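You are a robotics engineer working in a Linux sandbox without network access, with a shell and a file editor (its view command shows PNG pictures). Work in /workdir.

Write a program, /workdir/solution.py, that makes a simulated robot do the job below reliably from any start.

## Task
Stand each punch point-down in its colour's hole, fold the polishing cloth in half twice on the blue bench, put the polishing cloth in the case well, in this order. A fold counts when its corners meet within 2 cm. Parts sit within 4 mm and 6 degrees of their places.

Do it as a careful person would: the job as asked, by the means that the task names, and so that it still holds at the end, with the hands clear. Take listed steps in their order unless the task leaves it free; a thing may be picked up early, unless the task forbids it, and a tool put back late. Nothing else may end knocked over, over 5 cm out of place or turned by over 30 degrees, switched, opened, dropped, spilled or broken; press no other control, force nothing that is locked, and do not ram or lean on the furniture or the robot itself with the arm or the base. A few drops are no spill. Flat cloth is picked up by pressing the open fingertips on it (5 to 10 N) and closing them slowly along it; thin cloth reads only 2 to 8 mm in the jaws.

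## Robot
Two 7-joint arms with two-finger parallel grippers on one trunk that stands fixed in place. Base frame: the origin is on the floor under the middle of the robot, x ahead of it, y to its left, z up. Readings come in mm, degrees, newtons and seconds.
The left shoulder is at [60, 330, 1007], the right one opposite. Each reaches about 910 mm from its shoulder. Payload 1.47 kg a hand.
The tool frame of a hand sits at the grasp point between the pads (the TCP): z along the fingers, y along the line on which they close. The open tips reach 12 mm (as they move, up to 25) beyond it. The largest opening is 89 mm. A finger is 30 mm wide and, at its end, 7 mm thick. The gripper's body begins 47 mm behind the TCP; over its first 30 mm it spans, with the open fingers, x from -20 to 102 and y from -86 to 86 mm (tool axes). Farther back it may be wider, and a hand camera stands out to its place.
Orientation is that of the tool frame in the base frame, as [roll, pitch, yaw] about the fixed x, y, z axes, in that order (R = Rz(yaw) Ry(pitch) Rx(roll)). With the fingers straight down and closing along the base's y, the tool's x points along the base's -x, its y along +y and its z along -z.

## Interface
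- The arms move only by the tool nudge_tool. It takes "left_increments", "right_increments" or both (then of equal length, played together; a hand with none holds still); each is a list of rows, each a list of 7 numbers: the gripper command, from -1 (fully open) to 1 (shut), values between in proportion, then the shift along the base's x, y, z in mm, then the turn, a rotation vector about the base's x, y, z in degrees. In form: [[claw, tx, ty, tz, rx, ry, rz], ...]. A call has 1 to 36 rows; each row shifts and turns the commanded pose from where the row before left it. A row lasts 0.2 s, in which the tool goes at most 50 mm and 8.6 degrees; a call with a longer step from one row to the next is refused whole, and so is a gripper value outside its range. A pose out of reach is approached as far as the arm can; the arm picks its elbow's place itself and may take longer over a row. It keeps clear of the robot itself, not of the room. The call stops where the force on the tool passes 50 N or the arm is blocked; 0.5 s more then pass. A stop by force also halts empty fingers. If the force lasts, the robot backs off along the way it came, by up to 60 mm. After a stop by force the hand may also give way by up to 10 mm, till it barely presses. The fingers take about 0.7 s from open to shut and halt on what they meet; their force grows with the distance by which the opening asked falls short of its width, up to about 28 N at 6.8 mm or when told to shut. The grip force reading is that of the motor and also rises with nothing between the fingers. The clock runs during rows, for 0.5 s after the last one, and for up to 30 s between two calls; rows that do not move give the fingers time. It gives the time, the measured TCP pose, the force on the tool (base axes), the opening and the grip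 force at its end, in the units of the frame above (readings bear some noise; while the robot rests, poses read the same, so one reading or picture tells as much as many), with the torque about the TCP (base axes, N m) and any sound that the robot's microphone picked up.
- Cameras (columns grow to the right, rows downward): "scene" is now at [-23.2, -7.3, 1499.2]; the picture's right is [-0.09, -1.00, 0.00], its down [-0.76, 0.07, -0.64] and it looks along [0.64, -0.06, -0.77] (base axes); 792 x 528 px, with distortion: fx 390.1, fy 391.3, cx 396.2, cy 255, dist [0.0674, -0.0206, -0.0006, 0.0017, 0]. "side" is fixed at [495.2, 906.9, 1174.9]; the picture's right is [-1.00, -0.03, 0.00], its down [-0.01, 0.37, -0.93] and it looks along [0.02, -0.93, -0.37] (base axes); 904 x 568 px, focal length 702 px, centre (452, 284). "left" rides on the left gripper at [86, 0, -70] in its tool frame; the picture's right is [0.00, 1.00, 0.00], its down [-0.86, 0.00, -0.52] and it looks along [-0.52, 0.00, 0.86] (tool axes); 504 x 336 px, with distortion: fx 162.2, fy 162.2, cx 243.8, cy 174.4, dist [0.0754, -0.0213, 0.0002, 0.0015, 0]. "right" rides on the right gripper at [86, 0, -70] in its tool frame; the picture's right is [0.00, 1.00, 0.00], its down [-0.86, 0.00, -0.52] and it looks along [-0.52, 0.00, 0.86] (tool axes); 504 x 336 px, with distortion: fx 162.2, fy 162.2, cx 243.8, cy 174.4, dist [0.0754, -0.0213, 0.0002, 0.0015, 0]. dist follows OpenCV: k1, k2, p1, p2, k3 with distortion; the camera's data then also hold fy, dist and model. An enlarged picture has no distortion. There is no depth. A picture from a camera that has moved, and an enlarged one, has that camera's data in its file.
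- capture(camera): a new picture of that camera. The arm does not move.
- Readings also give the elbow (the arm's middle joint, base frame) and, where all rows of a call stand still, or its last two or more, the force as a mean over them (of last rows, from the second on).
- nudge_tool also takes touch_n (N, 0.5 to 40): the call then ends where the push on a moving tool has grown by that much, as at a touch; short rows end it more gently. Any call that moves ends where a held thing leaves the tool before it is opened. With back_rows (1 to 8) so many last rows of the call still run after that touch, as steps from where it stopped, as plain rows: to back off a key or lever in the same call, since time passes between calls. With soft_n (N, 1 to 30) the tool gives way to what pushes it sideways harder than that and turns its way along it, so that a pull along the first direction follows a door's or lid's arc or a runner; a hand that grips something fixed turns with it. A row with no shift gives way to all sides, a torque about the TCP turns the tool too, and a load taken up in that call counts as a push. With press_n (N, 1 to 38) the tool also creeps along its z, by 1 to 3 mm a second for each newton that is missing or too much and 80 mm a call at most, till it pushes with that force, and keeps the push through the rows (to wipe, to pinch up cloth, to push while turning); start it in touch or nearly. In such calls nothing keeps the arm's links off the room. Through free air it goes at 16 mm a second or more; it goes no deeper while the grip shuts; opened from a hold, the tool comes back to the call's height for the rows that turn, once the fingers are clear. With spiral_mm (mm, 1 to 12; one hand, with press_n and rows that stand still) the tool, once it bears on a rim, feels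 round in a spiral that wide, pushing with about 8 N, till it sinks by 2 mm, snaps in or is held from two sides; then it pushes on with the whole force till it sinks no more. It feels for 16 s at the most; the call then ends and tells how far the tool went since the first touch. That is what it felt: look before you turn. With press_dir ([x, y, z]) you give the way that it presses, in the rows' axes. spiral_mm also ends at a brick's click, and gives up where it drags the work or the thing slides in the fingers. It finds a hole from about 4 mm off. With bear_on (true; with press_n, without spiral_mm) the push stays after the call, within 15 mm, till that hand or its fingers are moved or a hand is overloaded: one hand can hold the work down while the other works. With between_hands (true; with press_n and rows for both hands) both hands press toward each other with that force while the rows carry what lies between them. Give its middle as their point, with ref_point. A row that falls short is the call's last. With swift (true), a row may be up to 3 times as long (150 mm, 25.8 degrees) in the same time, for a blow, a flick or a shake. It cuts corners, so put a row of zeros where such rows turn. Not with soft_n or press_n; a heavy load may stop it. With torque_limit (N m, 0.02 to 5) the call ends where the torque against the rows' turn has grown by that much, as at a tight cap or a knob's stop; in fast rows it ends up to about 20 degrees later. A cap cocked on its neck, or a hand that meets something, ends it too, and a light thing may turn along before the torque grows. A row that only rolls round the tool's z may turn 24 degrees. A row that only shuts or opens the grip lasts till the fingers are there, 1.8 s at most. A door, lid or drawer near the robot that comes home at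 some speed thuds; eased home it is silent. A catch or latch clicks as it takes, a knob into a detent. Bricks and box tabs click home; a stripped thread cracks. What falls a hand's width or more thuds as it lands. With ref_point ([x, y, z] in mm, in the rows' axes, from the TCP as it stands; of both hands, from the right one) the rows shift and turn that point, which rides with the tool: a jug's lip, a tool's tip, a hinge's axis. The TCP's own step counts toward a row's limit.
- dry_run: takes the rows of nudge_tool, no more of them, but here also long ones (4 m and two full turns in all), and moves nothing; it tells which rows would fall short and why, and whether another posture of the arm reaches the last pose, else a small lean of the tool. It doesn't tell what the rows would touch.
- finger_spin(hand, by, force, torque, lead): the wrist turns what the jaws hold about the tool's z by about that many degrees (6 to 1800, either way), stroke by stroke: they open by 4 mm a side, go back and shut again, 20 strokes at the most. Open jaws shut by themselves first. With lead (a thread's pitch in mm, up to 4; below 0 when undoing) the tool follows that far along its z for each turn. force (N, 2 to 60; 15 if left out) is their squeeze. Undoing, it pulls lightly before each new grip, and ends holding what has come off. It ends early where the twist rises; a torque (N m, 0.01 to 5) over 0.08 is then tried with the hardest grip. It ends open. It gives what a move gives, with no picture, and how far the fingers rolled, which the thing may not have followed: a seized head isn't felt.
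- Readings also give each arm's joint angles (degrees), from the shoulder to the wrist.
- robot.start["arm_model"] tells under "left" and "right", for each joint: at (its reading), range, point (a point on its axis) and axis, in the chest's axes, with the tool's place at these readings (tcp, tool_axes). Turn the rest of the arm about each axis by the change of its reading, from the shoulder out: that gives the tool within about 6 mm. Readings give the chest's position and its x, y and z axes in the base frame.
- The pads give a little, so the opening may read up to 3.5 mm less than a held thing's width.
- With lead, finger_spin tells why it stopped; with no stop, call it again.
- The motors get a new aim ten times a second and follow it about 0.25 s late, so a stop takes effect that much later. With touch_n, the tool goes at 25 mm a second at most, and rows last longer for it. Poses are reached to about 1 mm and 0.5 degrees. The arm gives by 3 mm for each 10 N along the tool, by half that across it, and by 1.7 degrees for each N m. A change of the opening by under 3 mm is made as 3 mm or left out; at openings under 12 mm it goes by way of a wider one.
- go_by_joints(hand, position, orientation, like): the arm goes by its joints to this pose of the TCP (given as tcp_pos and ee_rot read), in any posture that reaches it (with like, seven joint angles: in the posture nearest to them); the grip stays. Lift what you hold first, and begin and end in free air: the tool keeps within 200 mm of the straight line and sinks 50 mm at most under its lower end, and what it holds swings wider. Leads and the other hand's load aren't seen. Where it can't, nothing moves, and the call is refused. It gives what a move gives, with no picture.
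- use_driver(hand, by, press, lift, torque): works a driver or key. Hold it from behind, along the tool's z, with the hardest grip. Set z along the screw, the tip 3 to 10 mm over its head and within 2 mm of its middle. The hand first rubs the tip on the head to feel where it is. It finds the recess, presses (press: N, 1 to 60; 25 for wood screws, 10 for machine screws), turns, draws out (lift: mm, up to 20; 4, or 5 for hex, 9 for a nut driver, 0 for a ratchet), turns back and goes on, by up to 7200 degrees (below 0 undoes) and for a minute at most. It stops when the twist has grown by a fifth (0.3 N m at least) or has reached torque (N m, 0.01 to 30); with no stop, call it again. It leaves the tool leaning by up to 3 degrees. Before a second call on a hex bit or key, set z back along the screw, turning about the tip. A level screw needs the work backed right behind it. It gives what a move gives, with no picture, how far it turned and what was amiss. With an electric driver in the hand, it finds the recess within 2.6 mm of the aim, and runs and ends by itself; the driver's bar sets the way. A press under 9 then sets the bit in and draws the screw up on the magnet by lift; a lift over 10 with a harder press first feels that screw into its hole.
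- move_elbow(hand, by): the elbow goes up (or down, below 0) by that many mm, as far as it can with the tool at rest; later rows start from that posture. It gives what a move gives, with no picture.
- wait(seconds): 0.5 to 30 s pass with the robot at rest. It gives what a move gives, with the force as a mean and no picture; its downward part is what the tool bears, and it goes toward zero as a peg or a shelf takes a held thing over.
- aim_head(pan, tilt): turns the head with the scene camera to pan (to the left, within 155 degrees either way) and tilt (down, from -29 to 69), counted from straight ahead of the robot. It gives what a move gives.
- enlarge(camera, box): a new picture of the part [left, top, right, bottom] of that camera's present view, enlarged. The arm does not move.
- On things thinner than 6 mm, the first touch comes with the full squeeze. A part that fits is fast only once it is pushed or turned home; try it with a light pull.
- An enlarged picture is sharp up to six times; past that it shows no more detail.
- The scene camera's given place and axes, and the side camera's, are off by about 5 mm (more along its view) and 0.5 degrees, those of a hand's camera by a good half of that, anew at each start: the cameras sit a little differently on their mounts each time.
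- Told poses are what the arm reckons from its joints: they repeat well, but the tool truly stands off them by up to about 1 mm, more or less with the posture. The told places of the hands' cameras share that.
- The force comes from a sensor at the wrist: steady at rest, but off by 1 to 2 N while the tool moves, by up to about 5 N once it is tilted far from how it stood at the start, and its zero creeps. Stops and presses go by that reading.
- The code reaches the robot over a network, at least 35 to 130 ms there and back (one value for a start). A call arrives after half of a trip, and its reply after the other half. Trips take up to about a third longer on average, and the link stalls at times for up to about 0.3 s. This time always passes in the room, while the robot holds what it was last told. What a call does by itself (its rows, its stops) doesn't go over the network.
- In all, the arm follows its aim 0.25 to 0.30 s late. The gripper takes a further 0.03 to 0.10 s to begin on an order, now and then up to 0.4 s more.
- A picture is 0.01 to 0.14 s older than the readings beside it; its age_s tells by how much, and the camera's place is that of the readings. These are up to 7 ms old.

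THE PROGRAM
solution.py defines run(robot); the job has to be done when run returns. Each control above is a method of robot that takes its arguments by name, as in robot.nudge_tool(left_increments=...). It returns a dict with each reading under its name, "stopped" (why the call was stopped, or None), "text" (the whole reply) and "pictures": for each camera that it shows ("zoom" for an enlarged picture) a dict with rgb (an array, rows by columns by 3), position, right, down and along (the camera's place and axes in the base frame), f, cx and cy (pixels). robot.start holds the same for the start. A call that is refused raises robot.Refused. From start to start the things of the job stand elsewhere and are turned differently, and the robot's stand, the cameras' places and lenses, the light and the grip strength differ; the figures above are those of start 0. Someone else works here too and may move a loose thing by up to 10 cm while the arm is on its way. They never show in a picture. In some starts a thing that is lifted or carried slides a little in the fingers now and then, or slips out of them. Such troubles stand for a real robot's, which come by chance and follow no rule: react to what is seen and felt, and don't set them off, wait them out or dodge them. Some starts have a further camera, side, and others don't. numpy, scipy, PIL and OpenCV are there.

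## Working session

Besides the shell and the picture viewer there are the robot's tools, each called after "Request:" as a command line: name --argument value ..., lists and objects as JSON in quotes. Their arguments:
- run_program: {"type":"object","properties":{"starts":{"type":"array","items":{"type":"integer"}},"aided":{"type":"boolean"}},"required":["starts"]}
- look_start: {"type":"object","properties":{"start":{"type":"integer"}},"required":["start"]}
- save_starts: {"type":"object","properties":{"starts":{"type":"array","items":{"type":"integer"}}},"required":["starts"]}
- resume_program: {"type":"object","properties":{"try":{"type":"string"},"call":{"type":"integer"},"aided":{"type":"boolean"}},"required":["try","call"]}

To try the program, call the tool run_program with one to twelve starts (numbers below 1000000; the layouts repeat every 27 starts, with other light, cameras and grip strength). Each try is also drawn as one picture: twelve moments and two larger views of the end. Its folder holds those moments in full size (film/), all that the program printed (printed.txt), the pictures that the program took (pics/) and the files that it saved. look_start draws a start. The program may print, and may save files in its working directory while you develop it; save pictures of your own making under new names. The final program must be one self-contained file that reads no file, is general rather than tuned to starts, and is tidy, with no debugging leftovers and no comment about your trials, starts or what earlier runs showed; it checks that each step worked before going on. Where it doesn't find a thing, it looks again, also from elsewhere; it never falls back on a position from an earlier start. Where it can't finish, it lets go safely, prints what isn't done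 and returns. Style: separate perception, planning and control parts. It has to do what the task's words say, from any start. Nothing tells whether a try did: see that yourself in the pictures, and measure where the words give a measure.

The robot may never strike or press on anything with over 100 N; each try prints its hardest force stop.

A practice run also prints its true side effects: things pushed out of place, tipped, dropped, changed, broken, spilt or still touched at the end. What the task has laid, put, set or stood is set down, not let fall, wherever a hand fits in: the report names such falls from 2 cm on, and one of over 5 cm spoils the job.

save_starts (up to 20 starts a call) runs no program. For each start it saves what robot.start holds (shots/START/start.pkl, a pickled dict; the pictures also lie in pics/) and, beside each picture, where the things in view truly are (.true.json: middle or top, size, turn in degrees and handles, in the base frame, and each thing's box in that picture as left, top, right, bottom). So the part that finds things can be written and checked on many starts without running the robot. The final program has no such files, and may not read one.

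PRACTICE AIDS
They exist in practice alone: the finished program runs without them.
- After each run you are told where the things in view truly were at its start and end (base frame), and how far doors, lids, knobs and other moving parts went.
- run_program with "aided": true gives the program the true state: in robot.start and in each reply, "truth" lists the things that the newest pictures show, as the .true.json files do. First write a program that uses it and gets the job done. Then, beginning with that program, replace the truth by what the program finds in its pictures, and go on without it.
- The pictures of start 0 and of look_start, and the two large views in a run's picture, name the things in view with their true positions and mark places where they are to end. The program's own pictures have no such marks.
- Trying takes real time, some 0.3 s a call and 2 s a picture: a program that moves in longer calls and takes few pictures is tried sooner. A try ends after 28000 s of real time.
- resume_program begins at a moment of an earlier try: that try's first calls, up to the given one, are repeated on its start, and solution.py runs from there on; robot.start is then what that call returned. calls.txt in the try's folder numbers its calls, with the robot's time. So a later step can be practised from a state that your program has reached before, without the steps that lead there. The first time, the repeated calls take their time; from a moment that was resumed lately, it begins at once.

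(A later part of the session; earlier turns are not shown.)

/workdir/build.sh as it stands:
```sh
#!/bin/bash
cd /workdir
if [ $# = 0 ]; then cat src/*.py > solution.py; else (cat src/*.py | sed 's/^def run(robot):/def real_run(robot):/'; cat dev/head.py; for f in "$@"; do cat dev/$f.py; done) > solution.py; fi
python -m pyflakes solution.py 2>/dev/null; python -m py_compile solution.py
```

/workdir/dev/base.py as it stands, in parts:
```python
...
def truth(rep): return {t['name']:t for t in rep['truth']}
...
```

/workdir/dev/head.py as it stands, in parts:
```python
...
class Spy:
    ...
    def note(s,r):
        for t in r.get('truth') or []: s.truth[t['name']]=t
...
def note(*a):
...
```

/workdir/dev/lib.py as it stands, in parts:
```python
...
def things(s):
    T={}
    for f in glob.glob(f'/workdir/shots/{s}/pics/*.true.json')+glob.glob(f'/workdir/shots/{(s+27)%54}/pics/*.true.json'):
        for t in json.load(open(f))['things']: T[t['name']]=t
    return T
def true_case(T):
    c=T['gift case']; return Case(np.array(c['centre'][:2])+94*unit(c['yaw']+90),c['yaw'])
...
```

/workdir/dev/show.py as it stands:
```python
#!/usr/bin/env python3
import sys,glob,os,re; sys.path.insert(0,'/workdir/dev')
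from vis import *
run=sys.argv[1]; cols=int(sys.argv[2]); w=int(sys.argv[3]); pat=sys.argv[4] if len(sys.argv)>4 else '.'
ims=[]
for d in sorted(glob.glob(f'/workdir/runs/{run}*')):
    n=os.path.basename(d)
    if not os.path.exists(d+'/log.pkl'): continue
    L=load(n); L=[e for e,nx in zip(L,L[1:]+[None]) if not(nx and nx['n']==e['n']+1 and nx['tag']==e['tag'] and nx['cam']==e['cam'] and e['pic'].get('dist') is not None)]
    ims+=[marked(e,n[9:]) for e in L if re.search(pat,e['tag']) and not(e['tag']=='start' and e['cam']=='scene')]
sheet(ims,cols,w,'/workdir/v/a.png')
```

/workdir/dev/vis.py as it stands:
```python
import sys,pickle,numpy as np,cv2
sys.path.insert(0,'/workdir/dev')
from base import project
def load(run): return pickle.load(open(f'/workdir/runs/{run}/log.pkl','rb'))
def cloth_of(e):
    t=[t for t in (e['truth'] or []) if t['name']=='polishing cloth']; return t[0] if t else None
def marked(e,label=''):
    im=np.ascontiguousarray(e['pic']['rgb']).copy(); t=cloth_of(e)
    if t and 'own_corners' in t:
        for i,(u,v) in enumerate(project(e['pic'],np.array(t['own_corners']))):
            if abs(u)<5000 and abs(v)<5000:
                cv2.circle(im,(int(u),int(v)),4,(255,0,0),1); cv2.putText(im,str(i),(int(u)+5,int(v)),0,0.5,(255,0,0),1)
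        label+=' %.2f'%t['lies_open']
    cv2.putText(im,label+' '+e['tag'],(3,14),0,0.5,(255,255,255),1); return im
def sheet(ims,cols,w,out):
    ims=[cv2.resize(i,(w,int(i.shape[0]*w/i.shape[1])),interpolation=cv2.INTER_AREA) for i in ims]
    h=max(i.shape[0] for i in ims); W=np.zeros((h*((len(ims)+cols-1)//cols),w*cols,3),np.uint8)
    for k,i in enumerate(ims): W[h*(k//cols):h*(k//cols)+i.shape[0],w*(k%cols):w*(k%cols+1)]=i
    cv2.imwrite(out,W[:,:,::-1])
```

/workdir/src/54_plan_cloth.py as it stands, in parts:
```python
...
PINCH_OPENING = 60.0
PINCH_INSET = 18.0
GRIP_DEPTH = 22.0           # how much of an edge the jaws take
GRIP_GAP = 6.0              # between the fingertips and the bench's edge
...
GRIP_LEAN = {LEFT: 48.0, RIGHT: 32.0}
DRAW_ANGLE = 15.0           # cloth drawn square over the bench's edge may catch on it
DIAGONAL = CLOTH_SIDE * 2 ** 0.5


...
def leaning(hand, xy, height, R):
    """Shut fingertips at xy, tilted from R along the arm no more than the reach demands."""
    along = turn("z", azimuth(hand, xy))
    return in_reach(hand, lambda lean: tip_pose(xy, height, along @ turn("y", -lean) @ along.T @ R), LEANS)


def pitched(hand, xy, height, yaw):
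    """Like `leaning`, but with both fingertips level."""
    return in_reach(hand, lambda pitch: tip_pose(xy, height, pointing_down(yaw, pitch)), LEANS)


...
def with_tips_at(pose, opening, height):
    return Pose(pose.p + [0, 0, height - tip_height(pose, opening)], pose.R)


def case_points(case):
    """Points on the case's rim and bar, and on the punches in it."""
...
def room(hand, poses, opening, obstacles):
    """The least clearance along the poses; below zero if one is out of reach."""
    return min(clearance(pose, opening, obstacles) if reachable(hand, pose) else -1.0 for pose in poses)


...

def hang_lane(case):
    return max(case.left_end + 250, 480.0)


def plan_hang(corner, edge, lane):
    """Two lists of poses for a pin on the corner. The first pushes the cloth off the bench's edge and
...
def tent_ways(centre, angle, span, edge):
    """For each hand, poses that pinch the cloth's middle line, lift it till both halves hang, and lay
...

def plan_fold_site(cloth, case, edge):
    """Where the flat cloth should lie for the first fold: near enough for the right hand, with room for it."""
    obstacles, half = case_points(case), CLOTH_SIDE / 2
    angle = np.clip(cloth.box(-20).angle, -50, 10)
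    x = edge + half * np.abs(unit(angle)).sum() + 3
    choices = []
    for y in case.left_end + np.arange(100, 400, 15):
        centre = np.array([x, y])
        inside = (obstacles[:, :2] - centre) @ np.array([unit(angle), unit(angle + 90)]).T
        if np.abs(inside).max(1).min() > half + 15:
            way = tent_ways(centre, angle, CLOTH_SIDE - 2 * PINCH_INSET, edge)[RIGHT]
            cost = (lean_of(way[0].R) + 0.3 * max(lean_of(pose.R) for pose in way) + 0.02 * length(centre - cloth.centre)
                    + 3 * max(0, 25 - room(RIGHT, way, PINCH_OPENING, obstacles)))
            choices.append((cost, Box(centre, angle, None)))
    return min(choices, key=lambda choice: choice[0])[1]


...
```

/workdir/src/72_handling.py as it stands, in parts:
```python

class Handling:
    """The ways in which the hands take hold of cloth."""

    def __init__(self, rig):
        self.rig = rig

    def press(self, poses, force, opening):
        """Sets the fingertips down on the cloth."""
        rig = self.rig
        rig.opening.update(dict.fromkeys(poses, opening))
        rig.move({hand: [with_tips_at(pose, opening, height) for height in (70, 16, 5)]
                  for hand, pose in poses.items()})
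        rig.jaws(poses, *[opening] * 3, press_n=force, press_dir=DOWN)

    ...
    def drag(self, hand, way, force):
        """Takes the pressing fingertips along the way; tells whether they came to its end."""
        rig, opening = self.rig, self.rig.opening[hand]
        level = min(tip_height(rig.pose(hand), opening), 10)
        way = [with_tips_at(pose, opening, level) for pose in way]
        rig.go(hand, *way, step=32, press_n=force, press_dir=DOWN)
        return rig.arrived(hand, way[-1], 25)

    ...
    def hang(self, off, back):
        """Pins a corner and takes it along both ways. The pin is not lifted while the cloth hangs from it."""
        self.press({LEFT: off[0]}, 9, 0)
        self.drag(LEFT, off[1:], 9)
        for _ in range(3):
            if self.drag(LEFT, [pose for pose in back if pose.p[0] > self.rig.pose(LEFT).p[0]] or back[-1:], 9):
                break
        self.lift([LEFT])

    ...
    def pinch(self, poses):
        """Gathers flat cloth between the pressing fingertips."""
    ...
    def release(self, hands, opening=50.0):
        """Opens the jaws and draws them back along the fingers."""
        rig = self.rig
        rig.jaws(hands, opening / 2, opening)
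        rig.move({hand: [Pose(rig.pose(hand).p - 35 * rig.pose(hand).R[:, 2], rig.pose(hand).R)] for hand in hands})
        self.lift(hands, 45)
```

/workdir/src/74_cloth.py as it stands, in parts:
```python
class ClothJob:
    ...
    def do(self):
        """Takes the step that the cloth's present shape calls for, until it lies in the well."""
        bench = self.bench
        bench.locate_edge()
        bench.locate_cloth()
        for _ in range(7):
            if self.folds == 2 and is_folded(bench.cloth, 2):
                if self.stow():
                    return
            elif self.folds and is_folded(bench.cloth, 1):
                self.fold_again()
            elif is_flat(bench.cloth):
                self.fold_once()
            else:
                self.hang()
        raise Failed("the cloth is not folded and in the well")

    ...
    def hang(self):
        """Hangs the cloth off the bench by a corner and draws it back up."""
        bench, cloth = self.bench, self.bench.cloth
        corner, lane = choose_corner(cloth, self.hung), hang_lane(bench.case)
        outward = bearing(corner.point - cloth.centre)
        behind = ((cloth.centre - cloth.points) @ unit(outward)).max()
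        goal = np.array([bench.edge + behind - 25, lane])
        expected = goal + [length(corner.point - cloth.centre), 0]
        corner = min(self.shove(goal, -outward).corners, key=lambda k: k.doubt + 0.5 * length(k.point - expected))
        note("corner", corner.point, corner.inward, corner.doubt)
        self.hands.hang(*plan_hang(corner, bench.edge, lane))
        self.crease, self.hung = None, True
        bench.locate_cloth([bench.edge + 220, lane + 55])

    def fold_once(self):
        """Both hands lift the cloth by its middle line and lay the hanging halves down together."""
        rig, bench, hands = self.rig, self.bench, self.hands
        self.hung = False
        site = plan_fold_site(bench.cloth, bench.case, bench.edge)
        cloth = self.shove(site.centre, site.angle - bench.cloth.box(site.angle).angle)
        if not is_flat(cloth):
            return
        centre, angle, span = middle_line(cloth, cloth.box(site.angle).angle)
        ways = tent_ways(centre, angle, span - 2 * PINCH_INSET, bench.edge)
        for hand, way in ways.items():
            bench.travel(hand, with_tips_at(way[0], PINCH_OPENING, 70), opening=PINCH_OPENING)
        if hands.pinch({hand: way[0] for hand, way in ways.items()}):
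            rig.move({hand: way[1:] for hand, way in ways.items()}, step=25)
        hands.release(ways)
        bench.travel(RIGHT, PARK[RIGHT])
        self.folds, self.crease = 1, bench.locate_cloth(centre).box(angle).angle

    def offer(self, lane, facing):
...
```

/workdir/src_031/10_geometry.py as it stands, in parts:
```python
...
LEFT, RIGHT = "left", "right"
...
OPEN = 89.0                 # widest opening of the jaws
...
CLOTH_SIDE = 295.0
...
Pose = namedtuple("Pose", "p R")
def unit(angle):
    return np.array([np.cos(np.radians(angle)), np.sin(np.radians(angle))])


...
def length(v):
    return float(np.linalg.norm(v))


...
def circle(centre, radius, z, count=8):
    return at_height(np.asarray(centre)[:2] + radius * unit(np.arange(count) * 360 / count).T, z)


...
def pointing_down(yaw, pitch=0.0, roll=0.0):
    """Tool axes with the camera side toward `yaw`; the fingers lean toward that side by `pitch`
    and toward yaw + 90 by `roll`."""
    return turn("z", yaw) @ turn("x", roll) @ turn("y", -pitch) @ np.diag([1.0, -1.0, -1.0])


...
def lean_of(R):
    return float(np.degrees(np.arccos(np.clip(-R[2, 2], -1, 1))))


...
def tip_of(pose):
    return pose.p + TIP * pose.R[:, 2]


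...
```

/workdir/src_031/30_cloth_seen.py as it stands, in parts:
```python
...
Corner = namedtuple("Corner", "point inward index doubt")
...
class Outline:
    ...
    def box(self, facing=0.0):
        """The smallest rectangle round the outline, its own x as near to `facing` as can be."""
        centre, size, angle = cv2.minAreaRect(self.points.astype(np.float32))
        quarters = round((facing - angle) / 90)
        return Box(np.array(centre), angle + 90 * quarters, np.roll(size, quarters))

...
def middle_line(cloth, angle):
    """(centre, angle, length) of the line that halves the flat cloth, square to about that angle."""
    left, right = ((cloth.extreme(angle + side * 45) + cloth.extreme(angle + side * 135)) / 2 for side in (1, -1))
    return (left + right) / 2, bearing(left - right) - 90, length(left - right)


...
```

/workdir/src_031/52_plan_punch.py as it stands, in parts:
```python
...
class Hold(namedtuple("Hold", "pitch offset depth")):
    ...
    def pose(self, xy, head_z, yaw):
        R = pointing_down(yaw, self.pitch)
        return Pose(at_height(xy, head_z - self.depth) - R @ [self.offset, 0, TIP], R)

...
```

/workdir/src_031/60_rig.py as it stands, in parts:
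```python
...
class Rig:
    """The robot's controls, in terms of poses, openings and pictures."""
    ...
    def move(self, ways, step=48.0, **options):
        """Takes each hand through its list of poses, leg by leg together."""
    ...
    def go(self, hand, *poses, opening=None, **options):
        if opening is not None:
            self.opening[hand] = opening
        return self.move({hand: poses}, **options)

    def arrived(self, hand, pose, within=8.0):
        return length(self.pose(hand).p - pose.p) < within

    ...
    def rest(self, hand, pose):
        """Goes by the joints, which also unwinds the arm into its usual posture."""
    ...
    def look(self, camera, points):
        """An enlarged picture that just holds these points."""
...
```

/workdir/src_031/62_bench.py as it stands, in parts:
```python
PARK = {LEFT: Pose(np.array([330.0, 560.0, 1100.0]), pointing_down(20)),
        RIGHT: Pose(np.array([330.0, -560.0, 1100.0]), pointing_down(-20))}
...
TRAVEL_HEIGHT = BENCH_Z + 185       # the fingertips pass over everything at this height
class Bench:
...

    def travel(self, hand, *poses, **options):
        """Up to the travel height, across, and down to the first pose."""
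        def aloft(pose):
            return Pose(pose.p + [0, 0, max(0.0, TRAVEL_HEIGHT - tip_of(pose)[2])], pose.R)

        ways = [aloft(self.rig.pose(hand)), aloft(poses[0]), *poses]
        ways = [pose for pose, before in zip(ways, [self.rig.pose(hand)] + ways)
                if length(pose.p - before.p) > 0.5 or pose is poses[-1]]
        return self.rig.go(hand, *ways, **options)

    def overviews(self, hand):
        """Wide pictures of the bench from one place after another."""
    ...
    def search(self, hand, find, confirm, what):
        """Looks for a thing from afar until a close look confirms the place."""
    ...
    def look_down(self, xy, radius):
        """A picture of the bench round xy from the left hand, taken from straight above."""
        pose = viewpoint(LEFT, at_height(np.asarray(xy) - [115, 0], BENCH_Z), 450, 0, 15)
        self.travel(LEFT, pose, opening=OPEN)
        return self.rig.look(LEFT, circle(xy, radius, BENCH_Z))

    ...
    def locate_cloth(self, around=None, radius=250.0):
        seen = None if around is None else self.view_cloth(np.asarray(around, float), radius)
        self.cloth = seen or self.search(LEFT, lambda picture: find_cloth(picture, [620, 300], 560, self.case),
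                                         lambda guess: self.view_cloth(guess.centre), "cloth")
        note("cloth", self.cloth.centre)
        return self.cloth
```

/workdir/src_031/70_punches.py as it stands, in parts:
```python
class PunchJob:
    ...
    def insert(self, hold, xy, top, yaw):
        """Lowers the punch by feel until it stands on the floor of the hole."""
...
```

```bash
cd /workdir; cat > dev/r1.py <<'E'
def trial(S):
    rig=Rig(S); H=Handling(rig); rig.opening[LEFT]=0
    off,back=plan_hang(Corner(np.array([709.1,463.3]),182.7,0,0),327.4,480.)
    out=[]
    def slip(tag):
        S.tag=tag; rig.look('scene',circle([420,500],230,700)); S.tag=''
        t=S.truth['polishing cloth']; K=np.array(t['own_corners']); p=tip_of(rig.pose(LEFT))
        out.append('%s:%.0f/%.2f%s'%(tag,length(K[3,:2]-p[:2]),t['lies_open'],'!' if S.last['stopped'] else '')); return K[3,2]>700
    at=lambda s,y=0:leaning(LEFT,np.array([345.4,480+y])+s*unit(0),0,pointing_down(-5))
    for k in range(24):
        H.drag(LEFT,[at(290)],26 if k<16 else 9)
        if not slip('%d'%k): break
        H.drag(LEFT,[at(0,0)],26)
    print(' '.join(out))
E
./build.sh ch r1
```

```text
(no output)
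```

Request:
resume_program --try "030_start10" --call 198 --aided true

```text
start 10: the program ran to its end; ended at 566 s after 73 calls; force stops 0; side effects: ps cloth is still touched; picture: runs/039_start10/film.png
truly, at the start (base frame, mm): gift case middle [736.0, -103.0, 771.0], turned 33.0 degrees; white grip punch middle [686.0, -450.0, 802.0], turned -108.0 degrees; yellow grip punch middle [569.0, -412.0, 804.0], turned -108.0 degrees; orange grip punch middle [745.0, -469.0, 806.0], turned -108.0 degrees; red grip punch middle [627.0, -431.0, 808.0], turned -108.0 degrees; pink grip punch middle [775.0, -479.0, 810.0], turned -108.0 degrees; purple grip punch middle [539.0, -402.0, 812.0], turned -108.0 degrees; blue grip punch middle [657.0, -441.0, 814.0], turned -108.0 degrees; green grip punch middle [716.0, -460.0, 816.0], turned -108.0 degrees; black grip punch middle [598.0, -421.0, 818.0], turned -108.0 degrees; polishing cloth middle [514.0, 234.0, 755.0], its own corners [[527.0, 286.0, 742.0], [600.0, 268.0, 742.0], [607.0, 159.0, 741.0], [376.0, 210.0, 741.0]], 40% lying open; blue bench top [755.0, 0.0, 740.0], turned -90.0 degrees; case well top [746.0, -119.0, 746.0], turned 33.0 degrees
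truly, at the end (base frame, mm): gift case middle [736.0, -103.0, 771.0], turned 33.0 degrees; white grip punch middle [686.0, -450.0, 802.0], turned -108.0 degrees; yellow grip punch middle [569.0, -412.0, 804.0], turned -108.0 degrees; orange grip punch middle [745.0, -469.0, 806.0], turned -108.0 degrees; red grip punch middle [627.0, -431.0, 808.0], turned -108.0 degrees; pink grip punch middle [775.0, -479.0, 810.0], turned -108.0 degrees; purple grip punch middle [539.0, -402.0, 812.0], turned -108.0 degrees; blue grip punch middle [657.0, -441.0, 814.0], turned -108.0 degrees; green grip punch middle [716.0, -460.0, 816.0], turned -108.0 degrees; black grip punch middle [598.0, -421.0, 818.0], turned -108.0 degrees; polishing cloth middle [328.0, 492.0, 633.0], its own corners [[320.0, 295.0, 618.0], [321.0, 500.0, 435.0], [307.0, 688.0, 636.0], [393.0, 488.0, 741.0]], 18% lying open; case well top [746.0, -119.0, 746.0], turned 33.0 degrees
0:32/0.91 1:32/0.88 2:32/0.88 3:32/0.89 4:32/0.89 5:33/0.89 6:33/0.87 7:33/0.89 8:34/0.89 9:33/0.89 10:34/0.89 11:33/0.89 12:35/0.89 13:34/0.89 14:35/0.89 15:35/0.89 16:35/0.88 17:35/0.89 18:35/0.89 19:35/0.89 20:36/0.89 21:37/0.89 22:37/0.89 23:37/0.89
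sim 566.3 real 493 calls 73
```

```bash
cd /workdir; cat dev/lib.py; cat > /tmp/site.py <<'E'
import sys; sys.path.insert(0,'/workdir/dev')
from lib import *
for s in range(27):
    T=things(s); case=true_case(T); edge=T['blue bench']['top'][0]-423; obs=case_points(case); row=[]
    for sign in (1,-1):
      for angle in ((-35,) if sign>0 else (-55,35)):
        best=None
        for y in np.arange(200,600,10):
            centre=np.array([edge+220,y])
            inside=(obs[:,:2]-centre)@np.array([unit(angle),unit(angle+90)]).T
            if np.abs(inside).max(1).min()<147+20: continue
            if sign>0:
                path=np.linspace([edge,y-77-165],centre+[36,-205],20)
                if np.linalg.norm(obs[:,None,:2]-path,axis=-1).min()<20 or (obs[:,1][obs[:,0]<edge+250]>y-242).any(): continue
            w=tent_ways(centre,angle,259,edge)
            r=room(RIGHT,w[RIGHT],60,obs)
            if r>20: best=(int(y),int(lean_of(w[RIGHT][0].R)),int(max(lean_of(p.R) for p in w[RIGHT])),int(r),int(max(lean_of(p.R) for p in w[LEFT]))); break
        row.append(best)
    print(s,edge,int(case.left_end),*row)
E
python /tmp/site.py
```

```text
import glob,json,pickle
_src=''.join(open(f).read() for f in sorted(glob.glob('/workdir/src/*.py')))
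exec(compile(_src,'SRC','exec'))
def things(s):
    T={}
    for f in glob.glob(f'/workdir/shots/{s}/pics/*.true.json')+glob.glob(f'/workdir/shots/{(s+27)%54}/pics/*.true.json'):
        for t in json.load(open(f))['things']: T[t['name']]=t
    return T
def true_case(T):
    c=T['gift case']; return Case(np.array(c['centre'][:2])+94*unit(c['yaw']+90),c['yaw'])
def true_punches(T): return {c:np.array(T[c+' grip punch']['centre'][:2]) for c in COLOURS if c+' grip punch' in T}
0 332.0 216 (490, 37, 42, 21, 0) (440, 31, 52, 28, 0) None
1 332.0 57 (290, 0, 0, 64, 0) (260, 0, 3, 65, 0) None
2 332.0 160 (380, 10, 15, 54, 0) (330, 3, 18, 74, 0) None
3 382.0 99 (350, 12, 15, 39, 0) (340, 13, 25, 58, 0) None
4 332.0 90 (340, 3, 8, 70, 0) (280, 0, 8, 67, 0) None
5 382.0 117 (360, 14, 16, 54, 0) (330, 10, 23, 62, 0) None
6 332.0 223 (470, 31, 36, 45, 0) (420, 24, 43, 67, 0) None
7 332.0 191 (350, 6, 9, 63, 0) (330, 3, 18, 85, 0) None
8 432.0 71 (320, 15, 17, 22, 7) (300, 12, 23, 47, 10) None
9 382.0 80 (290, 1, 7, 63, 0) (260, 0, 8, 57, 0) None
10 332.0 74 (200, 0, 0, 74, 0) (200, 0, 0, 115, 0) None
11 232.0 112 (230, 0, 0, 81, 0) (230, 0, 0, 101, 0) None
12 382.0 205 (460, 37, 39, 25, 0) (420, 32, 50, 59, 0) None
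13 332.0 148 (330, 1, 7, 64, 0) (290, 0, 9, 65, 0) None
14 282.0 97 (270, 0, 0, 60, 0) (230, 0, 0, 78, 0) None
15 332.0 137 (380, 10, 15, 68, 0) (370, 12, 27, 61, 0) None
16 382.0 93 (300, 3, 8, 64, 0) (280, 1, 13, 68, 0) None
17 332.0 58 (200, 0, 0, 108, 0) (200, 0, 0, 152, 0) None
18 332.0 213 (460, 29, 32, 45, 0) (420, 24, 43, 67, 0) None
19 282.0 218 (440, 16, 23, 29, 0) (420, 17, 39, 49, 0) None
20 332.0 217 (460, 29, 32, 41, 0) (440, 31, 52, 65, 0) None
21 332.0 165 (400, 15, 20, 63, 0) (340, 6, 20, 69, 0) None
22 332.0 83 (330, 1, 7, 77, 0) (310, 0, 14, 57, 0) None
23 332.0 125 (270, 0, 0, 54, 0) (250, 0, 1, 84, 0) None
24 332.0 51 (300, 0, 1, 66, 0) (280, 0, 8, 55, 0) None
25 332.0 30 (280, 0, 0, 72, 0) (220, 0, 0, 68, 0) None
26 332.0 150 (340, 3, 8, 63, 0) (310, 0, 14, 91, 0) None
```

```bash
cd /workdir; python - <<'E'
import re
b=open('src/54_plan_cloth.py').read()
def fn(t,name):
    m=re.search(r'^def %s\(.*?(?=^def |\Z)'%name,t,re.S|re.M); return m.group(0)
b=b.replace('DRAW_ANGLE = 15.0 ','DRAW_ANGLE = -15.0')
b=b.replace(fn(b,'hang_lane'),'')
b=b.replace(fn(b,'tent_ways'),'''def tent_ways(centre, angle, span, back):
    """For each hand, poses that pinch the cloth's middle line, lift it till both halves hang, draw
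    `back`, and lay the halves down together toward `angle`."""
    across = (span / 2 - PINCH_INSET) * unit(angle + 90)
    stations = [(0, 0), (0, 60), (0, 155), (-back, 150), (5 - back, 125), (80 - back, 55), (130 - back, 16),
                (145 - back, 10)]
    return {hand: [pitched(hand, spot + along * unit(angle), height, angle + 90) for along, height in stations]
            for hand, spot in ((LEFT, centre + across), (RIGHT, centre - across))}


def plan_tent(centre, angle, span, obstacles):
    """The tent ways that ask the least lean of the right hand and leave it room, or None."""
    choices = [tent_ways(centre, angle, span, back) for back in (80, 60, 40, 20, 0)]
    choices = [ways for ways in choices if all(room(hand, way, PINCH_OPENING, obstacles) > 15
                                               for hand, way in ways.items())]
    return min(choices, key=lambda ways: round(max(lean_of(pose.R) for pose in ways[RIGHT]) / 5), default=None)


''')
b=b.replace(fn(b,'plan_fold_site'),'''def plan_lane(case, edge):
    """The y at which to hang the cloth over the edge. Drawn up from there, it comes to lie as near to
    the right hand as the case allows, but no nearer than that hand needs."""
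    obstacles = case_points(case)
    axes = np.array([unit(FOLD_ANGLE), unit(FOLD_ANGLE + 90)])
    for lane in np.arange(634 - 0.62 * edge, 600, 10):
        centre = np.array([edge, lane]) + DRAWN_TO
        if (np.abs((obstacles[:, :2] - centre) @ axes.T).max(1).min() > CLOTH_SIDE / 2 + 20
                and plan_tent(centre - [0, 15], FOLD_ANGLE, CLOTH_SIDE, obstacles)):
            break
    return float(lane)


''')
b=b.replace('DIAGONAL = CLOTH_SIDE * 2 ** 0.5\n','''DRAWN_TO = np.array([222.0, -77.0])         # where the cloth's middle comes to lie, from the edge and the lane
FOLD_ANGLE = -55.0          # the way that one of its sides then faces
''')
open('src/54_plan_cloth.py','w').write(b)
E
cat > /tmp/site.py <<'E'
import sys; sys.path.insert(0,'/workdir/dev')
from lib import *
for s in range(27):
    T=things(s); case=true_case(T); edge=T['blue bench']['top'][0]-423; obs=case_points(case)
    lane=plan_lane(case,edge); c=np.array([edge,lane])+DRAWN_TO; w=plan_tent(c,-55,295,obs)
    off,back=plan_hang(Corner(np.array([edge+300,lane]),180,0,0),edge,lane)
    print(s,edge,int(case.left_end),int(lane),[int(lean_of(p.R)) for p in w[RIGHT]],int(room(RIGHT,w[RIGHT],60,obs)),int(max(lean_of(p.R) for p in w[LEFT])),'hang',int(max(lean_of(p.R) for p in off+back)),int(room(LEFT,off+back,0,obs)))
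E
python /tmp/site.py
```

```text
0 332.0 216 538 [39, 37, 37, 50, 50, 32, 25, 23] 18 0 hang 0 160
1 332.0 57 428 [8, 8, 12, 12, 10, 3, 0, 0] 53 0 hang 0 214
2 332.0 160 428 [8, 8, 12, 15, 15, 6, 1, 0] 32 0 hang 0 134
3 382.0 99 417 [13, 13, 15, 21, 20, 12, 8, 7] 26 3 hang 9 164
4 332.0 90 428 [8, 8, 12, 12, 10, 3, 0, 0] 27 0 hang 0 200
5 382.0 117 407 [10, 10, 15, 21, 20, 10, 7, 7] 43 0 hang 9 160
6 332.0 223 498 [24, 24, 27, 36, 34, 21, 15, 15] 36 0 hang 0 148
7 332.0 191 428 [8, 8, 12, 12, 10, 3, 0, 0] 18 0 hang 0 91
8 432.0 71 376 [12, 13, 15, 20, 20, 13, 9, 8] 32 15 hang 21 146
9 382.0 80 397 [8, 8, 13, 15, 14, 7, 3, 3] 57 7 hang 9 164
10 332.0 74 428 [8, 8, 12, 12, 10, 3, 0, 0] 141 0 hang 0 188
11 232.0 112 490 [10, 12, 15, 15, 13, 1, 0, 0] 108 0 hang 14 217
12 382.0 205 497 [32, 31, 32, 42, 41, 29, 23, 21] 21 4 hang 9 149
13 332.0 148 428 [8, 8, 12, 12, 10, 3, 0, 0] 28 0 hang 0 134
14 282.0 97 459 [8, 9, 13, 15, 14, 3, 0, 0] 99 0 hang 5 204
15 332.0 137 448 [13, 13, 15, 20, 18, 8, 4, 3] 27 0 hang 0 149
16 382.0 93 397 [8, 8, 13, 15, 14, 7, 3, 3] 52 7 hang 9 153
17 332.0 58 428 [8, 8, 12, 12, 10, 3, 0, 0] 159 0 hang 0 202
18 332.0 213 498 [24, 24, 27, 36, 34, 21, 15, 15] 33 0 hang 0 165
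19 282.0 218 499 [18, 18, 21, 31, 29, 15, 9, 8] 22 0 hang 3 118
20 332.0 217 518 [31, 29, 31, 39, 37, 23, 18, 16] 15 0 hang 0 150
21 332.0 165 428 [8, 8, 12, 15, 15, 6, 1, 0] 25 0 hang 0 142
22 332.0 83 428 [8, 8, 12, 12, 10, 3, 0, 0] 33 0 hang 0 187
23 332.0 125 428 [8, 8, 12, 12, 10, 3, 0, 0] 54 0 hang 0 145
24 332.0 51 428 [8, 8, 12, 12, 10, 3, 0, 0] 50 0 hang 0 223
25 332.0 30 428 [8, 8, 12, 12, 10, 3, 0, 0] 71 0 hang 0 258
26 332.0 150 428 [8, 8, 12, 12, 10, 3, 0, 0] 28 0 hang 0 146
```

```bash
cd /workdir; python - <<'E'
import re
b=open('src/54_plan_cloth.py').read()
b=b.replace('PINCH_INSET = 18.0\n','PINCH_INSET = {LEFT: 18.0, RIGHT: 25.0}     # the right hand leans, and touches with its tips\' near corners\n')
b=b.replace('''    across = (span / 2 - PINCH_INSET) * unit(angle + 90)
''','''    spots = {hand: centre + (span / 2 - PINCH_INSET[hand]) * unit(angle + side)
             for hand, side in ((LEFT, 90), (RIGHT, -90))}
''').replace("for hand, spot in ((LEFT, centre + across), (RIGHT, centre - across))}","for hand, spot in spots.items()}")
b=b.replace("centre - [0, 15]","centre - [0, 8]")
open('src/54_plan_cloth.py','w').write(b)

b=open('src/72_handling.py').read()
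b=b.replace("self.press({LEFT: off[0]}, 9, 0)","self.press({LEFT: off[0]}, PIN_FORCE, 0)").replace("off[1:], 9)","off[1:], PIN_FORCE)").replace("back[-1:], 9):","back[-1:], PIN_FORCE):")
b=b.replace("class Handling:","PIN_FORCE = 25.0            # enough to hold cloth that catches on the bench's edge\n\n\nclass Handling:")
open('src/72_handling.py','w').write(b)

def meth(t,name):
    m=re.search(r'^    def %s\(.*?(?=^    def |\Z)'%name,t,re.S|re.M); return m.group(0)
b=open('src/74_cloth.py').read()
b=b.replace("hang_lane(bench.case)","plan_lane(bench.case, bench.edge)").replace("bench.locate_cloth([bench.edge + 220, lane + 55])","bench.locate_cloth([bench.edge, lane] + DRAWN_TO)")
b=b.replace(meth(b,'fold_once'),'''    def fold_once(self):
        """Both hands lift the cloth by its middle line and lay the hanging halves down together."""
        rig, bench, hands = self.rig, self.bench, self.hands
        centre, angle, span = middle_line(bench.cloth, bench.cloth.box(FOLD_ANGLE).angle)
        ways = plan_tent(centre, angle, span, case_points(bench.case))
        if ways is None:
            return self.hang()
        note("tent", centre, angle, np.array([lean_of(pose.R) for pose in ways[RIGHT]]))
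        self.hung = False
        for hand, way in ways.items():
            bench.travel(hand, with_tips_at(way[0], PINCH_OPENING, 70), opening=PINCH_OPENING)
        if hands.pinch({hand: way[0] for hand, way in ways.items()}):
            rig.move({hand: way[1:] for hand, way in ways.items()}, step=25)
        hands.release(ways)
        bench.travel(RIGHT, PARK[RIGHT])
        self.folds, self.crease = 1, bench.locate_cloth(centre).box(angle).angle

''')
b=b.replace("for _ in range(7):","for _ in range(9):")
open('src/74_cloth.py','w').write(b)

b=open('src/62_bench.py').read()
b=b.replace(meth(b,'travel'),'''    def travel(self, hand, *poses, **options):
        """Up to the travel height, across, and down to the first pose."""
        def aloft(pose):
            return Pose(pose.p + [0, 0, max(0.0, TRAVEL_HEIGHT - tip_of(pose)[2])], pose.R)

        ways = [aloft(self.rig.pose(hand)), aloft(poses[0]), *poses]
        ways = [pose for pose, before in zip(ways, [self.rig.pose(hand)] + ways)
                if length(pose.p - before.p) > 0.5 or pose is poses[-1]]
        return self.rig.go(hand, *ways, **options)

''')
b=b.replace('''        self.travel(LEFT, pose, opening=OPEN)
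        return self.rig.look(LEFT, circle(xy''','''        for _ in range(2):
            if not self.travel(LEFT, pose, opening=OPEN):
                break
        if not self.rig.arrived(LEFT, pose, 30):
            note("view short", self.rig.state["text"][:300])
            self.rig.rest(LEFT, pose)
        return self.rig.look(LEFT, circle(xy''')
open('src/62_bench.py','w').write(b)
E
./build.sh f3
```

```text
(no output)
```

Request:
run_program --starts '[0,12,8]' --aided true

```text
start 0: the program ran to its end; ended at 298 s after 136 calls; force stops 0; side effects: none; picture: runs/040_start0/film.png
truly, at the start (base frame, mm): gift case middle [584.0, 55.0, 771.0], turned -21.0 degrees; white grip punch middle [702.0, -238.0, 802.0], turned -95.0 degrees; yellow grip punch middle [579.0, -226.0, 804.0], turned -95.0 degrees; orange grip punch middle [764.0, -243.0, 806.0], turned -95.0 degrees; red grip punch middle [641.0, -232.0, 808.0], turned -95.0 degrees; pink grip punch middle [795.0, -246.0, 810.0], turned -95.0 degrees; purple grip punch middle [548.0, -223.0, 812.0], turned -95.0 degrees; blue grip punch middle [672.0, -235.0, 814.0], turned -95.0 degrees; green grip punch middle [734.0, -241.0, 816.0], turned -95.0 degrees; black grip punch middle [610.0, -229.0, 818.0], turned -95.0 degrees; polishing cloth middle [578.0, 357.0, 756.0], its own corners [[617.0, 404.0, 741.0], [651.0, 302.0, 760.0], [620.0, 237.0, 741.0], [488.0, 411.0, 741.0]], 36% lying open; blue bench top [755.0, 150.0, 740.0], turned -90.0 degrees; case well top [577.0, 37.0, 746.0], turned -21.0 degrees
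truly, at the end (base frame, mm): gift case middle [584.0, 55.0, 771.0], turned -21.0 degrees; white grip punch middle [702.0, -238.0, 802.0], turned -95.0 degrees; yellow grip punch middle [579.0, -226.0, 804.0], turned -95.0 degrees; orange grip punch middle [764.0, -243.0, 806.0], turned -95.0 degrees; red grip punch middle [641.0, -232.0, 808.0], turned -95.0 degrees; pink grip punch middle [795.0, -246.0, 810.0], turned -95.0 degrees; purple grip punch middle [548.0, -223.0, 812.0], turned -95.0 degrees; blue grip punch middle [672.0, -235.0, 814.0], turned -95.0 degrees; green grip punch middle [734.0, -241.0, 816.0], turned -95.0 degrees; black grip punch middle [610.0, -229.0, 818.0], turned -95.0 degrees; polishing cloth middle [541.0, 445.0, 743.0], its own corners [[752.0, 420.0, 742.0], [470.0, 461.0, 741.0], [347.0, 368.0, 741.0], [521.0, 593.0, 741.0]], 58% lying open; blue bench top [755.0, 150.0, 740.0], turned -90.0 degrees; case well top [577.0, 37.0, 746.0], turned -21.0 degrees
#12 23 mount left [-0.7, 0.3, 0.9, -0.1, 0.0, 0.1]
#19 30 cloth [567.5, 342.7] | open 0.36 top 51 d [74, 197, 218]  
#19 30 flat? 0.349 [196.9, 168.6, 137.3, 141.4]
#25 41 cloth [417.5, 528.5] | open 0.35 top 44 d [58, 189, 204]  
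#25 41 corner [524.5, 519.3] 191.0 6.3
#32 59 cloth [556.5, 465.3] | open 0.62 top 17 d [171, 296, 420]  
#32 59 flat? 0.589 [289.8, 170.0, 229.2, 287.6]
#38 71 cloth [413.0, 528.1] | open 0.60 top 18 d [175, 284, 414]  
#38 71 corner [547.2, 540.9] 180.7 6.1
#45 89 cloth [550.5, 461.9] | open 0.98 top 6 d [288, 400, 421]  
#45 89 flat? 0.957 [287.4, 286.8, 284.7, 287.9]
#51 100 cloth [508.4, 527.5] | open 0.94 top 22 d [255, 392, 410]  
#51 100 corner [701.6, 558.2] 185.8 2.7
#58 118 cloth [550.4, 468.8] | open 0.65 top 20 d [137, 294, 416]  
#58 118 flat? 0.616 [284.1, 289.9, 282.6, 137.9]
#64 129 cloth [405.3, 530.7] | open 0.66 top 20 d [141, 290, 412]  
#64 129 corner [553.9, 545.0] 183.5 10.8
#71 147 cloth [553.0, 460.9] | open 0.98 top 9 d [288, 398, 421]  
#71 147 flat? 0.952 [284.9, 284.5, 285.2, 288.5]
#77 160 cloth [510.1, 528.6] | open 0.86 top 24 d [253, 384, 396]  
#77 160 corner [686.1, 444.2] 149.3 4.0
#84 179 cloth [557.6, 467.6] | open 0.72 top 19 d [211, 309, 418]  
#84 179 flat? 0.689 [290.6, 208.2, 242.7, 290.3]
#90 191 cloth [455.2, 540.0] | open 0.71 top 24 d [214, 317, 400]  
#90 191 corner [615.8, 510.8] 170.1 4.2
#97 209 cloth [549.6, 463.7] | open 0.98 top 7 d [287, 397, 421]  
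#97 209 flat? 0.954 [285.5, 284.8, 285.6, 287.6]
#103 220 cloth [501.3, 529.6] | open 0.95 top 18 d [270, 391, 413]  
#103 220 corner [688.6, 570.8] 195.0 4.9
#110 238 cloth [551.3, 461.1] | open 0.70 top 14 d [201, 301, 417]  
#110 238 flat? 0.665 [287.7, 199.2, 242.5, 289.0]
#116 251 cloth [442.2, 530.9] | open 0.70 top 19 d [193, 299, 411]  
#116 251 corner [596.7, 510.7] 175.1 3.5
#123 269 cloth [549.8, 463.8] | open 0.97 top 10 d [285, 395, 421]  
#123 269 flat? 0.952 [285.7, 282.6, 286.4, 287.1]
#129 280 cloth [499.7, 529.0] | open 0.95 top 20 d [265, 390, 413]  
#129 280 corner [684.3, 573.7] 196.0 5.7
#136 298 cloth [542.9, 454.6] | open 0.58 top 21 d [142, 289, 408]  
FAILED the cloth is not folded and in the well
sim 298.3 real 678 calls 136

start 12: the program ran to its end; ended at 230 s after 114 calls; force stops 0; side effects: none; picture: runs/040_start12/film.png
truly, at the start (base frame, mm): gift case middle [699.0, 48.0, 771.0], turned 85.0 degrees; white grip punch middle [587.0, -244.0, 802.0], turned -100.0 degrees; yellow grip punch middle [465.0, -223.0, 804.0], turned -100.0 degrees; orange grip punch middle [648.0, -255.0, 806.0], turned -100.0 degrees; red grip punch middle [526.0, -234.0, 808.0], turned -100.0 degrees; pink grip punch middle [679.0, -261.0, 810.0], turned -100.0 degrees; purple grip punch middle [434.0, -217.0, 812.0], turned -100.0 degrees; blue grip punch middle [556.0, -239.0, 814.0], turned -100.0 degrees; green grip punch middle [618.0, -250.0, 816.0], turned -100.0 degrees; black grip punch middle [495.0, -228.0, 818.0], turned -100.0 degrees; polishing cloth middle [531.0, 357.0, 756.0], its own corners [[546.0, 413.0, 743.0], [599.0, 345.0, 773.0], [601.0, 250.0, 741.0], [418.0, 369.0, 741.0]], 37% lying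 open; blue bench top [805.0, 150.0, 740.0], turned -90.0 degrees; case well top [718.0, 46.0, 746.0], turned 85.0 degrees
truly, at the end (base frame, mm): gift case middle [699.0, 48.0, 771.0], turned 85.0 degrees; white grip punch middle [587.0, -244.0, 802.0], turned -100.0 degrees; yellow grip punch middle [465.0, -223.0, 804.0], turned -100.0 degrees; orange grip punch middle [648.0, -255.0, 806.0], turned -100.0 degrees; red grip punch middle [526.0, -234.0, 808.0], turned -100.0 degrees; pink grip punch middle [679.0, -261.0, 810.0], turned -100.0 degrees; purple grip punch middle [434.0, -217.0, 812.0], turned -100.0 degrees; blue grip punch middle [556.0, -239.0, 814.0], turned -100.0 degrees; green grip punch middle [618.0, -250.0, 816.0], turned -100.0 degrees; black grip punch middle [495.0, -228.0, 818.0], turned -100.0 degrees; polishing cloth middle [716.0, 54.0, 751.0], its own corners [[775.0, 125.0, 748.0], [773.0, 126.0, 747.0], [803.0, 93.0, 749.0], [803.0, 111.0, 756.0]], 28% lying open; blue bench top [805.0, 150.0, 740.0], turned -90.0 degrees; case well top [718.0, 46.0, 746.0], turned 85.0 degrees; tempering block middle [556.0, -239.0, 771.0], turned -10.0 degrees
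#12 23 mount left [0.4, -4.1, -2.1, 0.0, -0.1, 0.0]
#19 31 cloth [522.4, 346.3] | open 0.37 top 59 d [91, 185, 218]  
#19 31 flat? 0.345 [201.2, 187.0, 182.9, 72.8]
#25 41 cloth [459.4, 488.8] | open 0.36 top 49 d [65, 218, 218]  
#25 41 corner [572.9, 492.4] 199.5 7.0
#32 59 cloth [597.5, 425.0] | open 0.67 top 17 d [200, 294, 416]  
#32 59 flat? 0.629 [287.0, 219.5, 197.5, 288.8]
#38 71 cloth [474.8, 495.7] | open 0.66 top 17 d [193, 286, 410]  
#38 71 corner [618.2, 503.7] 184.0 4.5
#45 90 cloth [599.8, 428.8] | open 0.98 top 7 d [289, 398, 421]  
#45 90 flat? 0.947 [285.6, 283.5, 282.1, 285.9]
#45 90 tent [602.4, 428.3] -56.6 [42.0, 39.0, 40.0, 52.0, 51.0, 35.0, 29.0, 27.0]
#51 109  hold (2.7, 15.4) (2.7, 23.9)
#58 126 cloth [611.0, 392.3] | open 0.51 top 25 d [2, 23, 288, 288, 297, 297]  
#58 126 folded? [0.8, 6.1] 0.944
#64 135 cloth [550.1, 596.1] | open 0.51 top 26 d [2, 23, 290, 292, 298, 300]  
#74 152 cloth [548.5, 590.0] | open 0.51 top 18 d [2, 23, 288, 290, 297, 299]  
#80 161 cloth [504.3, 599.1] | open 0.51 top 17 d [2, 22, 284, 286, 295, 297]  
#82 168  hold (13.5, 23.9)
#88 181 cloth [589.7, 600.9] | open 0.27 top 39 d [2, 26, 28, 30, 44, 46]  
#94 189 cloth [590.2, 599.1] | open 0.28 top 23 d [2, 21, 28, 31, 39, 42]  
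#94 189 folded? [2.8, 13.3] 0.952
#94 189 lay left [264.2, 0.0, 15.5, 22.8, 197.0]
#100 201 cloth [430.4, 598.2] | open 0.29 top 22 d [3, 19, 30, 33, 38, 40]  
#103 210  hold (6.0, 23.8)
#107 219 cloth over | open 0.09 top 186 d [8, 18, 30, 36, 39, 42]  
#109 222 cloth laid | open 0.25 top 45 d [8, 17, 31, 37, 37, 39] 773,103,41 770,107,35 802,87,25 800,87,42 
#114 230 cloth well [717.3, 45.0] | open 0.28 top 29 d [2, 19, 32, 35, 43, 45]  [716.0, 54.0, 751.0]
sim 229.9 real 499 calls 114

start 8: the program ran to its end; ended at 350 s after 164 calls; force stops 0; side effects: none; picture: runs/040_start8/film.png
truly, at the start (base frame, mm): gift case middle [686.0, -80.0, 771.0], turned 92.0 degrees; white grip punch middle [738.0, -380.0, 802.0], turned -80.0 degrees; yellow grip punch middle [615.0, -401.0, 804.0], turned -80.0 degrees; orange grip punch middle [799.0, -369.0, 806.0], turned -80.0 degrees; red grip punch middle [677.0, -390.0, 808.0], turned -80.0 degrees; pink grip punch middle [829.0, -364.0, 810.0], turned -80.0 degrees; purple grip punch middle [585.0, -406.0, 812.0], turned -80.0 degrees; blue grip punch middle [707.0, -385.0, 814.0], turned -80.0 degrees; green grip punch middle [768.0, -374.0, 816.0], turned -80.0 degrees; black grip punch middle [646.0, -395.0, 818.0], turned -80.0 degrees; polishing cloth middle [677.0, 242.0, 758.0], its own corners [[698.0, 310.0, 741.0], [770.0, 245.0, 741.0], [744.0, 148.0, 744.0], [597.0, 285.0, 741.0]], 35% lying open; blue bench top [855.0, 50.0, 740.0], turned -90.0 degrees; case well top [705.0, -79.0, 746.0], turned 92.0 degrees; tempering block middle [707.0, -385.0, 771.0], turned 10.0 degrees
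truly, at the end (base frame, mm): gift case middle [686.0, -80.0, 771.0], turned 92.0 degrees; white grip punch middle [738.0, -380.0, 802.0], turned -80.0 degrees; yellow grip punch middle [615.0, -401.0, 804.0], turned -80.0 degrees; orange grip punch middle [799.0, -369.0, 806.0], turned -80.0 degrees; red grip punch middle [677.0, -390.0, 808.0], turned -80.0 degrees; pink grip punch middle [829.0, -364.0, 810.0], turned -80.0 degrees; purple grip punch middle [585.0, -406.0, 812.0], turned -80.0 degrees; blue grip punch middle [707.0, -385.0, 814.0], turned -80.0 degrees; green grip punch middle [768.0, -374.0, 816.0], turned -80.0 degrees; black grip punch middle [646.0, -395.0, 818.0], turned -80.0 degrees; polishing cloth middle [689.0, 279.0, 742.0], its own corners [[796.0, 392.0, 751.0], [792.0, 396.0, 741.0], [524.0, 289.0, 741.0], [527.0, 293.0, 742.0]], 51% lying open; blue bench top [855.0, 50.0, 740.0], turned -90.0 degrees; case well top [705.0, -79.0, 746.0], turned 92.0 degrees
, 286.0, 279.8, 286.9]
#33 62 tent [663.6, 291.7] -58.4 [16.0, 16.0, 19.0, 26.0, 24.0, 16.0, 13.0, 12.0]
#41 86  hold (2.8, 17.4) (2.1, 24.8)
#48 101 cloth [658.7, 287.8] | open 0.52 top 22 d [37, 293, 303]  
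#48 101 folded? [15.0, 6.3] 0.890
#48 101 flat? 0.501 [137.0, 289.9, 145.2, 284.0]
#54 111 cloth [565.1, 374.3] | open 0.52 top 20 d [38, 296, 306]  
#54 111 corner [732.2, 376.9] 201.5 5.4
#61 129 cloth [695.3, 329.0] | open 0.54 top 19 d [36, 294, 306]  
#61 129 folded? [17.9, 8.7] 0.885
#61 129 flat? 0.511 [136.7, 291.6, 162.9, 288.1]
#67 141 cloth [577.9, 377.9] | open 0.53 top 19 d [37, 290, 303]  
#67 141 corner [733.6, 382.5] 164.8 8.4
#74 159 cloth [652.6, 306.6] | open 0.98 top 15 d [276, 394, 409]  
#74 159 folded? [148.4, 8.2] 0.925
#74 159 flat? 0.953 [284.7, 281.7, 279.3, 292.5]
#74 159 tent [654.6, 305.9] -56.8 [17.0, 17.0, 20.0, 27.0, 25.0, 17.0, 14.0, 13.0]
#81 178  hold (2.3, 20.7) (2.3, 15.7)
#88 196 cloth [649.2, 297.1] | open 0.50 top 25 d [6, 23, 282, 286, 296, 300]  
#88 196 folded? [2.8, 4.1] 0.944
#94 206 cloth [604.9, 597.8] | open 0.51 top 21 d [7, 23, 283, 288, 297, 302]  
#104 222 cloth [605.4, 591.9] | open 0.51 top 20 d [6, 27, 279, 284, 296, 301]  
#110 231 cloth [559.4, 598.9] | open 0.51 top 18 d [5, 33, 284, 288, 289, 293]  
#112 238  hold (3.2, 25.3)
#118 253 cloth [651.9, 598.7] | open 0.29 top 25 d [5, 24, 29, 33, 37, 40]  
#124 261 cloth [652.7, 599.2] | open 0.30 top 24 d [5, 24, 29, 33, 37, 40]  
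#124 261 folded? [5.7, 16.5] 0.954
#124 261 folded? [5.7, -131.0] 0.954
#124 261 flat? 0.275 [146.2, 154.5, 146.7, 153.4]
#130 272 cloth [515.1, 374.9] | open 0.30 top 24 d [5, 24, 29, 34, 37, 40]  
#130 272 corner [621.8, 376.1] 179.6 8.5
#137 290 cloth [757.7, 290.0] | open 0.30 top 20 d [14, 26, 41, 51, 54, 62]  
#137 290 folded? [5.9, 21.9] 0.943
#137 290 folded? [5.9, -125.6] 0.943
#137 290 flat? 0.282 [143.8, 156.9, 148.3, 156.3]
#144 304 cloth [521.1, 370.2] | open 0.30 top 20 d [13, 30, 38, 50, 50, 61]  
#144 304 corner [629.2, 371.1] 186.3 8.4
#151 321 cloth [757.0, 297.8] | open 0.30 top 13 d [12, 13, 24, 33, 33, 42]  
#151 321 folded? [4.6, 21.3] 0.948
#151 321 folded? [4.6, -126.2] 0.948
#151 321 flat? 0.280 [163.0, 143.3, 159.7, 144.6]
#157 333 cloth [518.4, 377.9] | open 0.30 top 13 d [12, 13, 25, 33, 34, 42]  
#157 333 corner [625.7, 378.1] 174.6 3.6
#164 350 cloth [692.4, 276.1] | open 0.51 top 13 d [5, 11, 284, 287, 289, 291]  
FAILED the cloth is not folded and in the well
sim 350.0 real 859 calls 164
```

```bash
cd /workdir; python dev/show.py 040_start12 5 390 '^(?!view_case|locate_edge)' ; python - <<'E'
import pickle
for s in (12,8):
    L=pickle.load(open(f'runs/040_start{s}/log.pkl','rb'))
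    for e in L:
        t=[x for x in (e['truth'] or []) if x['name']=='polishing cloth']
        if t and e['cam']=='left' and (e['n']>=45 if s==12 else 33<=e['n']<=48 or 74<=e['n']<=124): print(s,e['n'],e['tag'],' '.join('%d,%d,%d'%(k[0],k[1],k[2]-740) for k in t[0]['own_corners']))
E
```

```text
12 45 hang 636,624,1 810,393,1 568,232,1 395,463,1
12 58 fold_once 681,535,3 681,535,1 461,336,1 454,358,1
12 64 fold_again 693,669,2 691,669,1 395,635,1 401,657,1
12 74 fold_again 693,661,2 691,662,1 395,635,1 403,657,1
12 80 offer 646,673,2 644,674,1 351,643,-12 361,663,-12
12 88 fold_again 640,674,2 638,675,1 671,643,3 666,668,10
12 94 fold_again 642,670,2 640,671,1 674,647,2 669,666,10
12 100 offer 360,648,-3 359,646,-5 379,680,2 362,675,10
12 114 stow 775,125,8 773,126,7 803,93,9 803,111,16
8 33 hang 698,483,8 864,252,15 622,101,1 452,330,1
8 48 fold_once 754,424,7 744,389,1 511,243,1 496,286,1
8 74 hang 614,113,7 457,340,15 686,500,1 860,271,1
8 88 fold_once 494,255,1 501,270,17 732,438,2 731,432,1
8 94 fold_again 450,644,1 464,653,17 751,668,2 746,663,1
8 104 fold_again 451,637,1 467,655,14 751,660,3 746,658,1
8 110 offer 411,646,-17 415,663,11 703,667,2 699,665,1
8 118 fold_again 729,648,12 729,669,1 700,669,2 696,667,1
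8 124 fold_again 732,648,12 731,669,1 702,668,2 698,666,1
```

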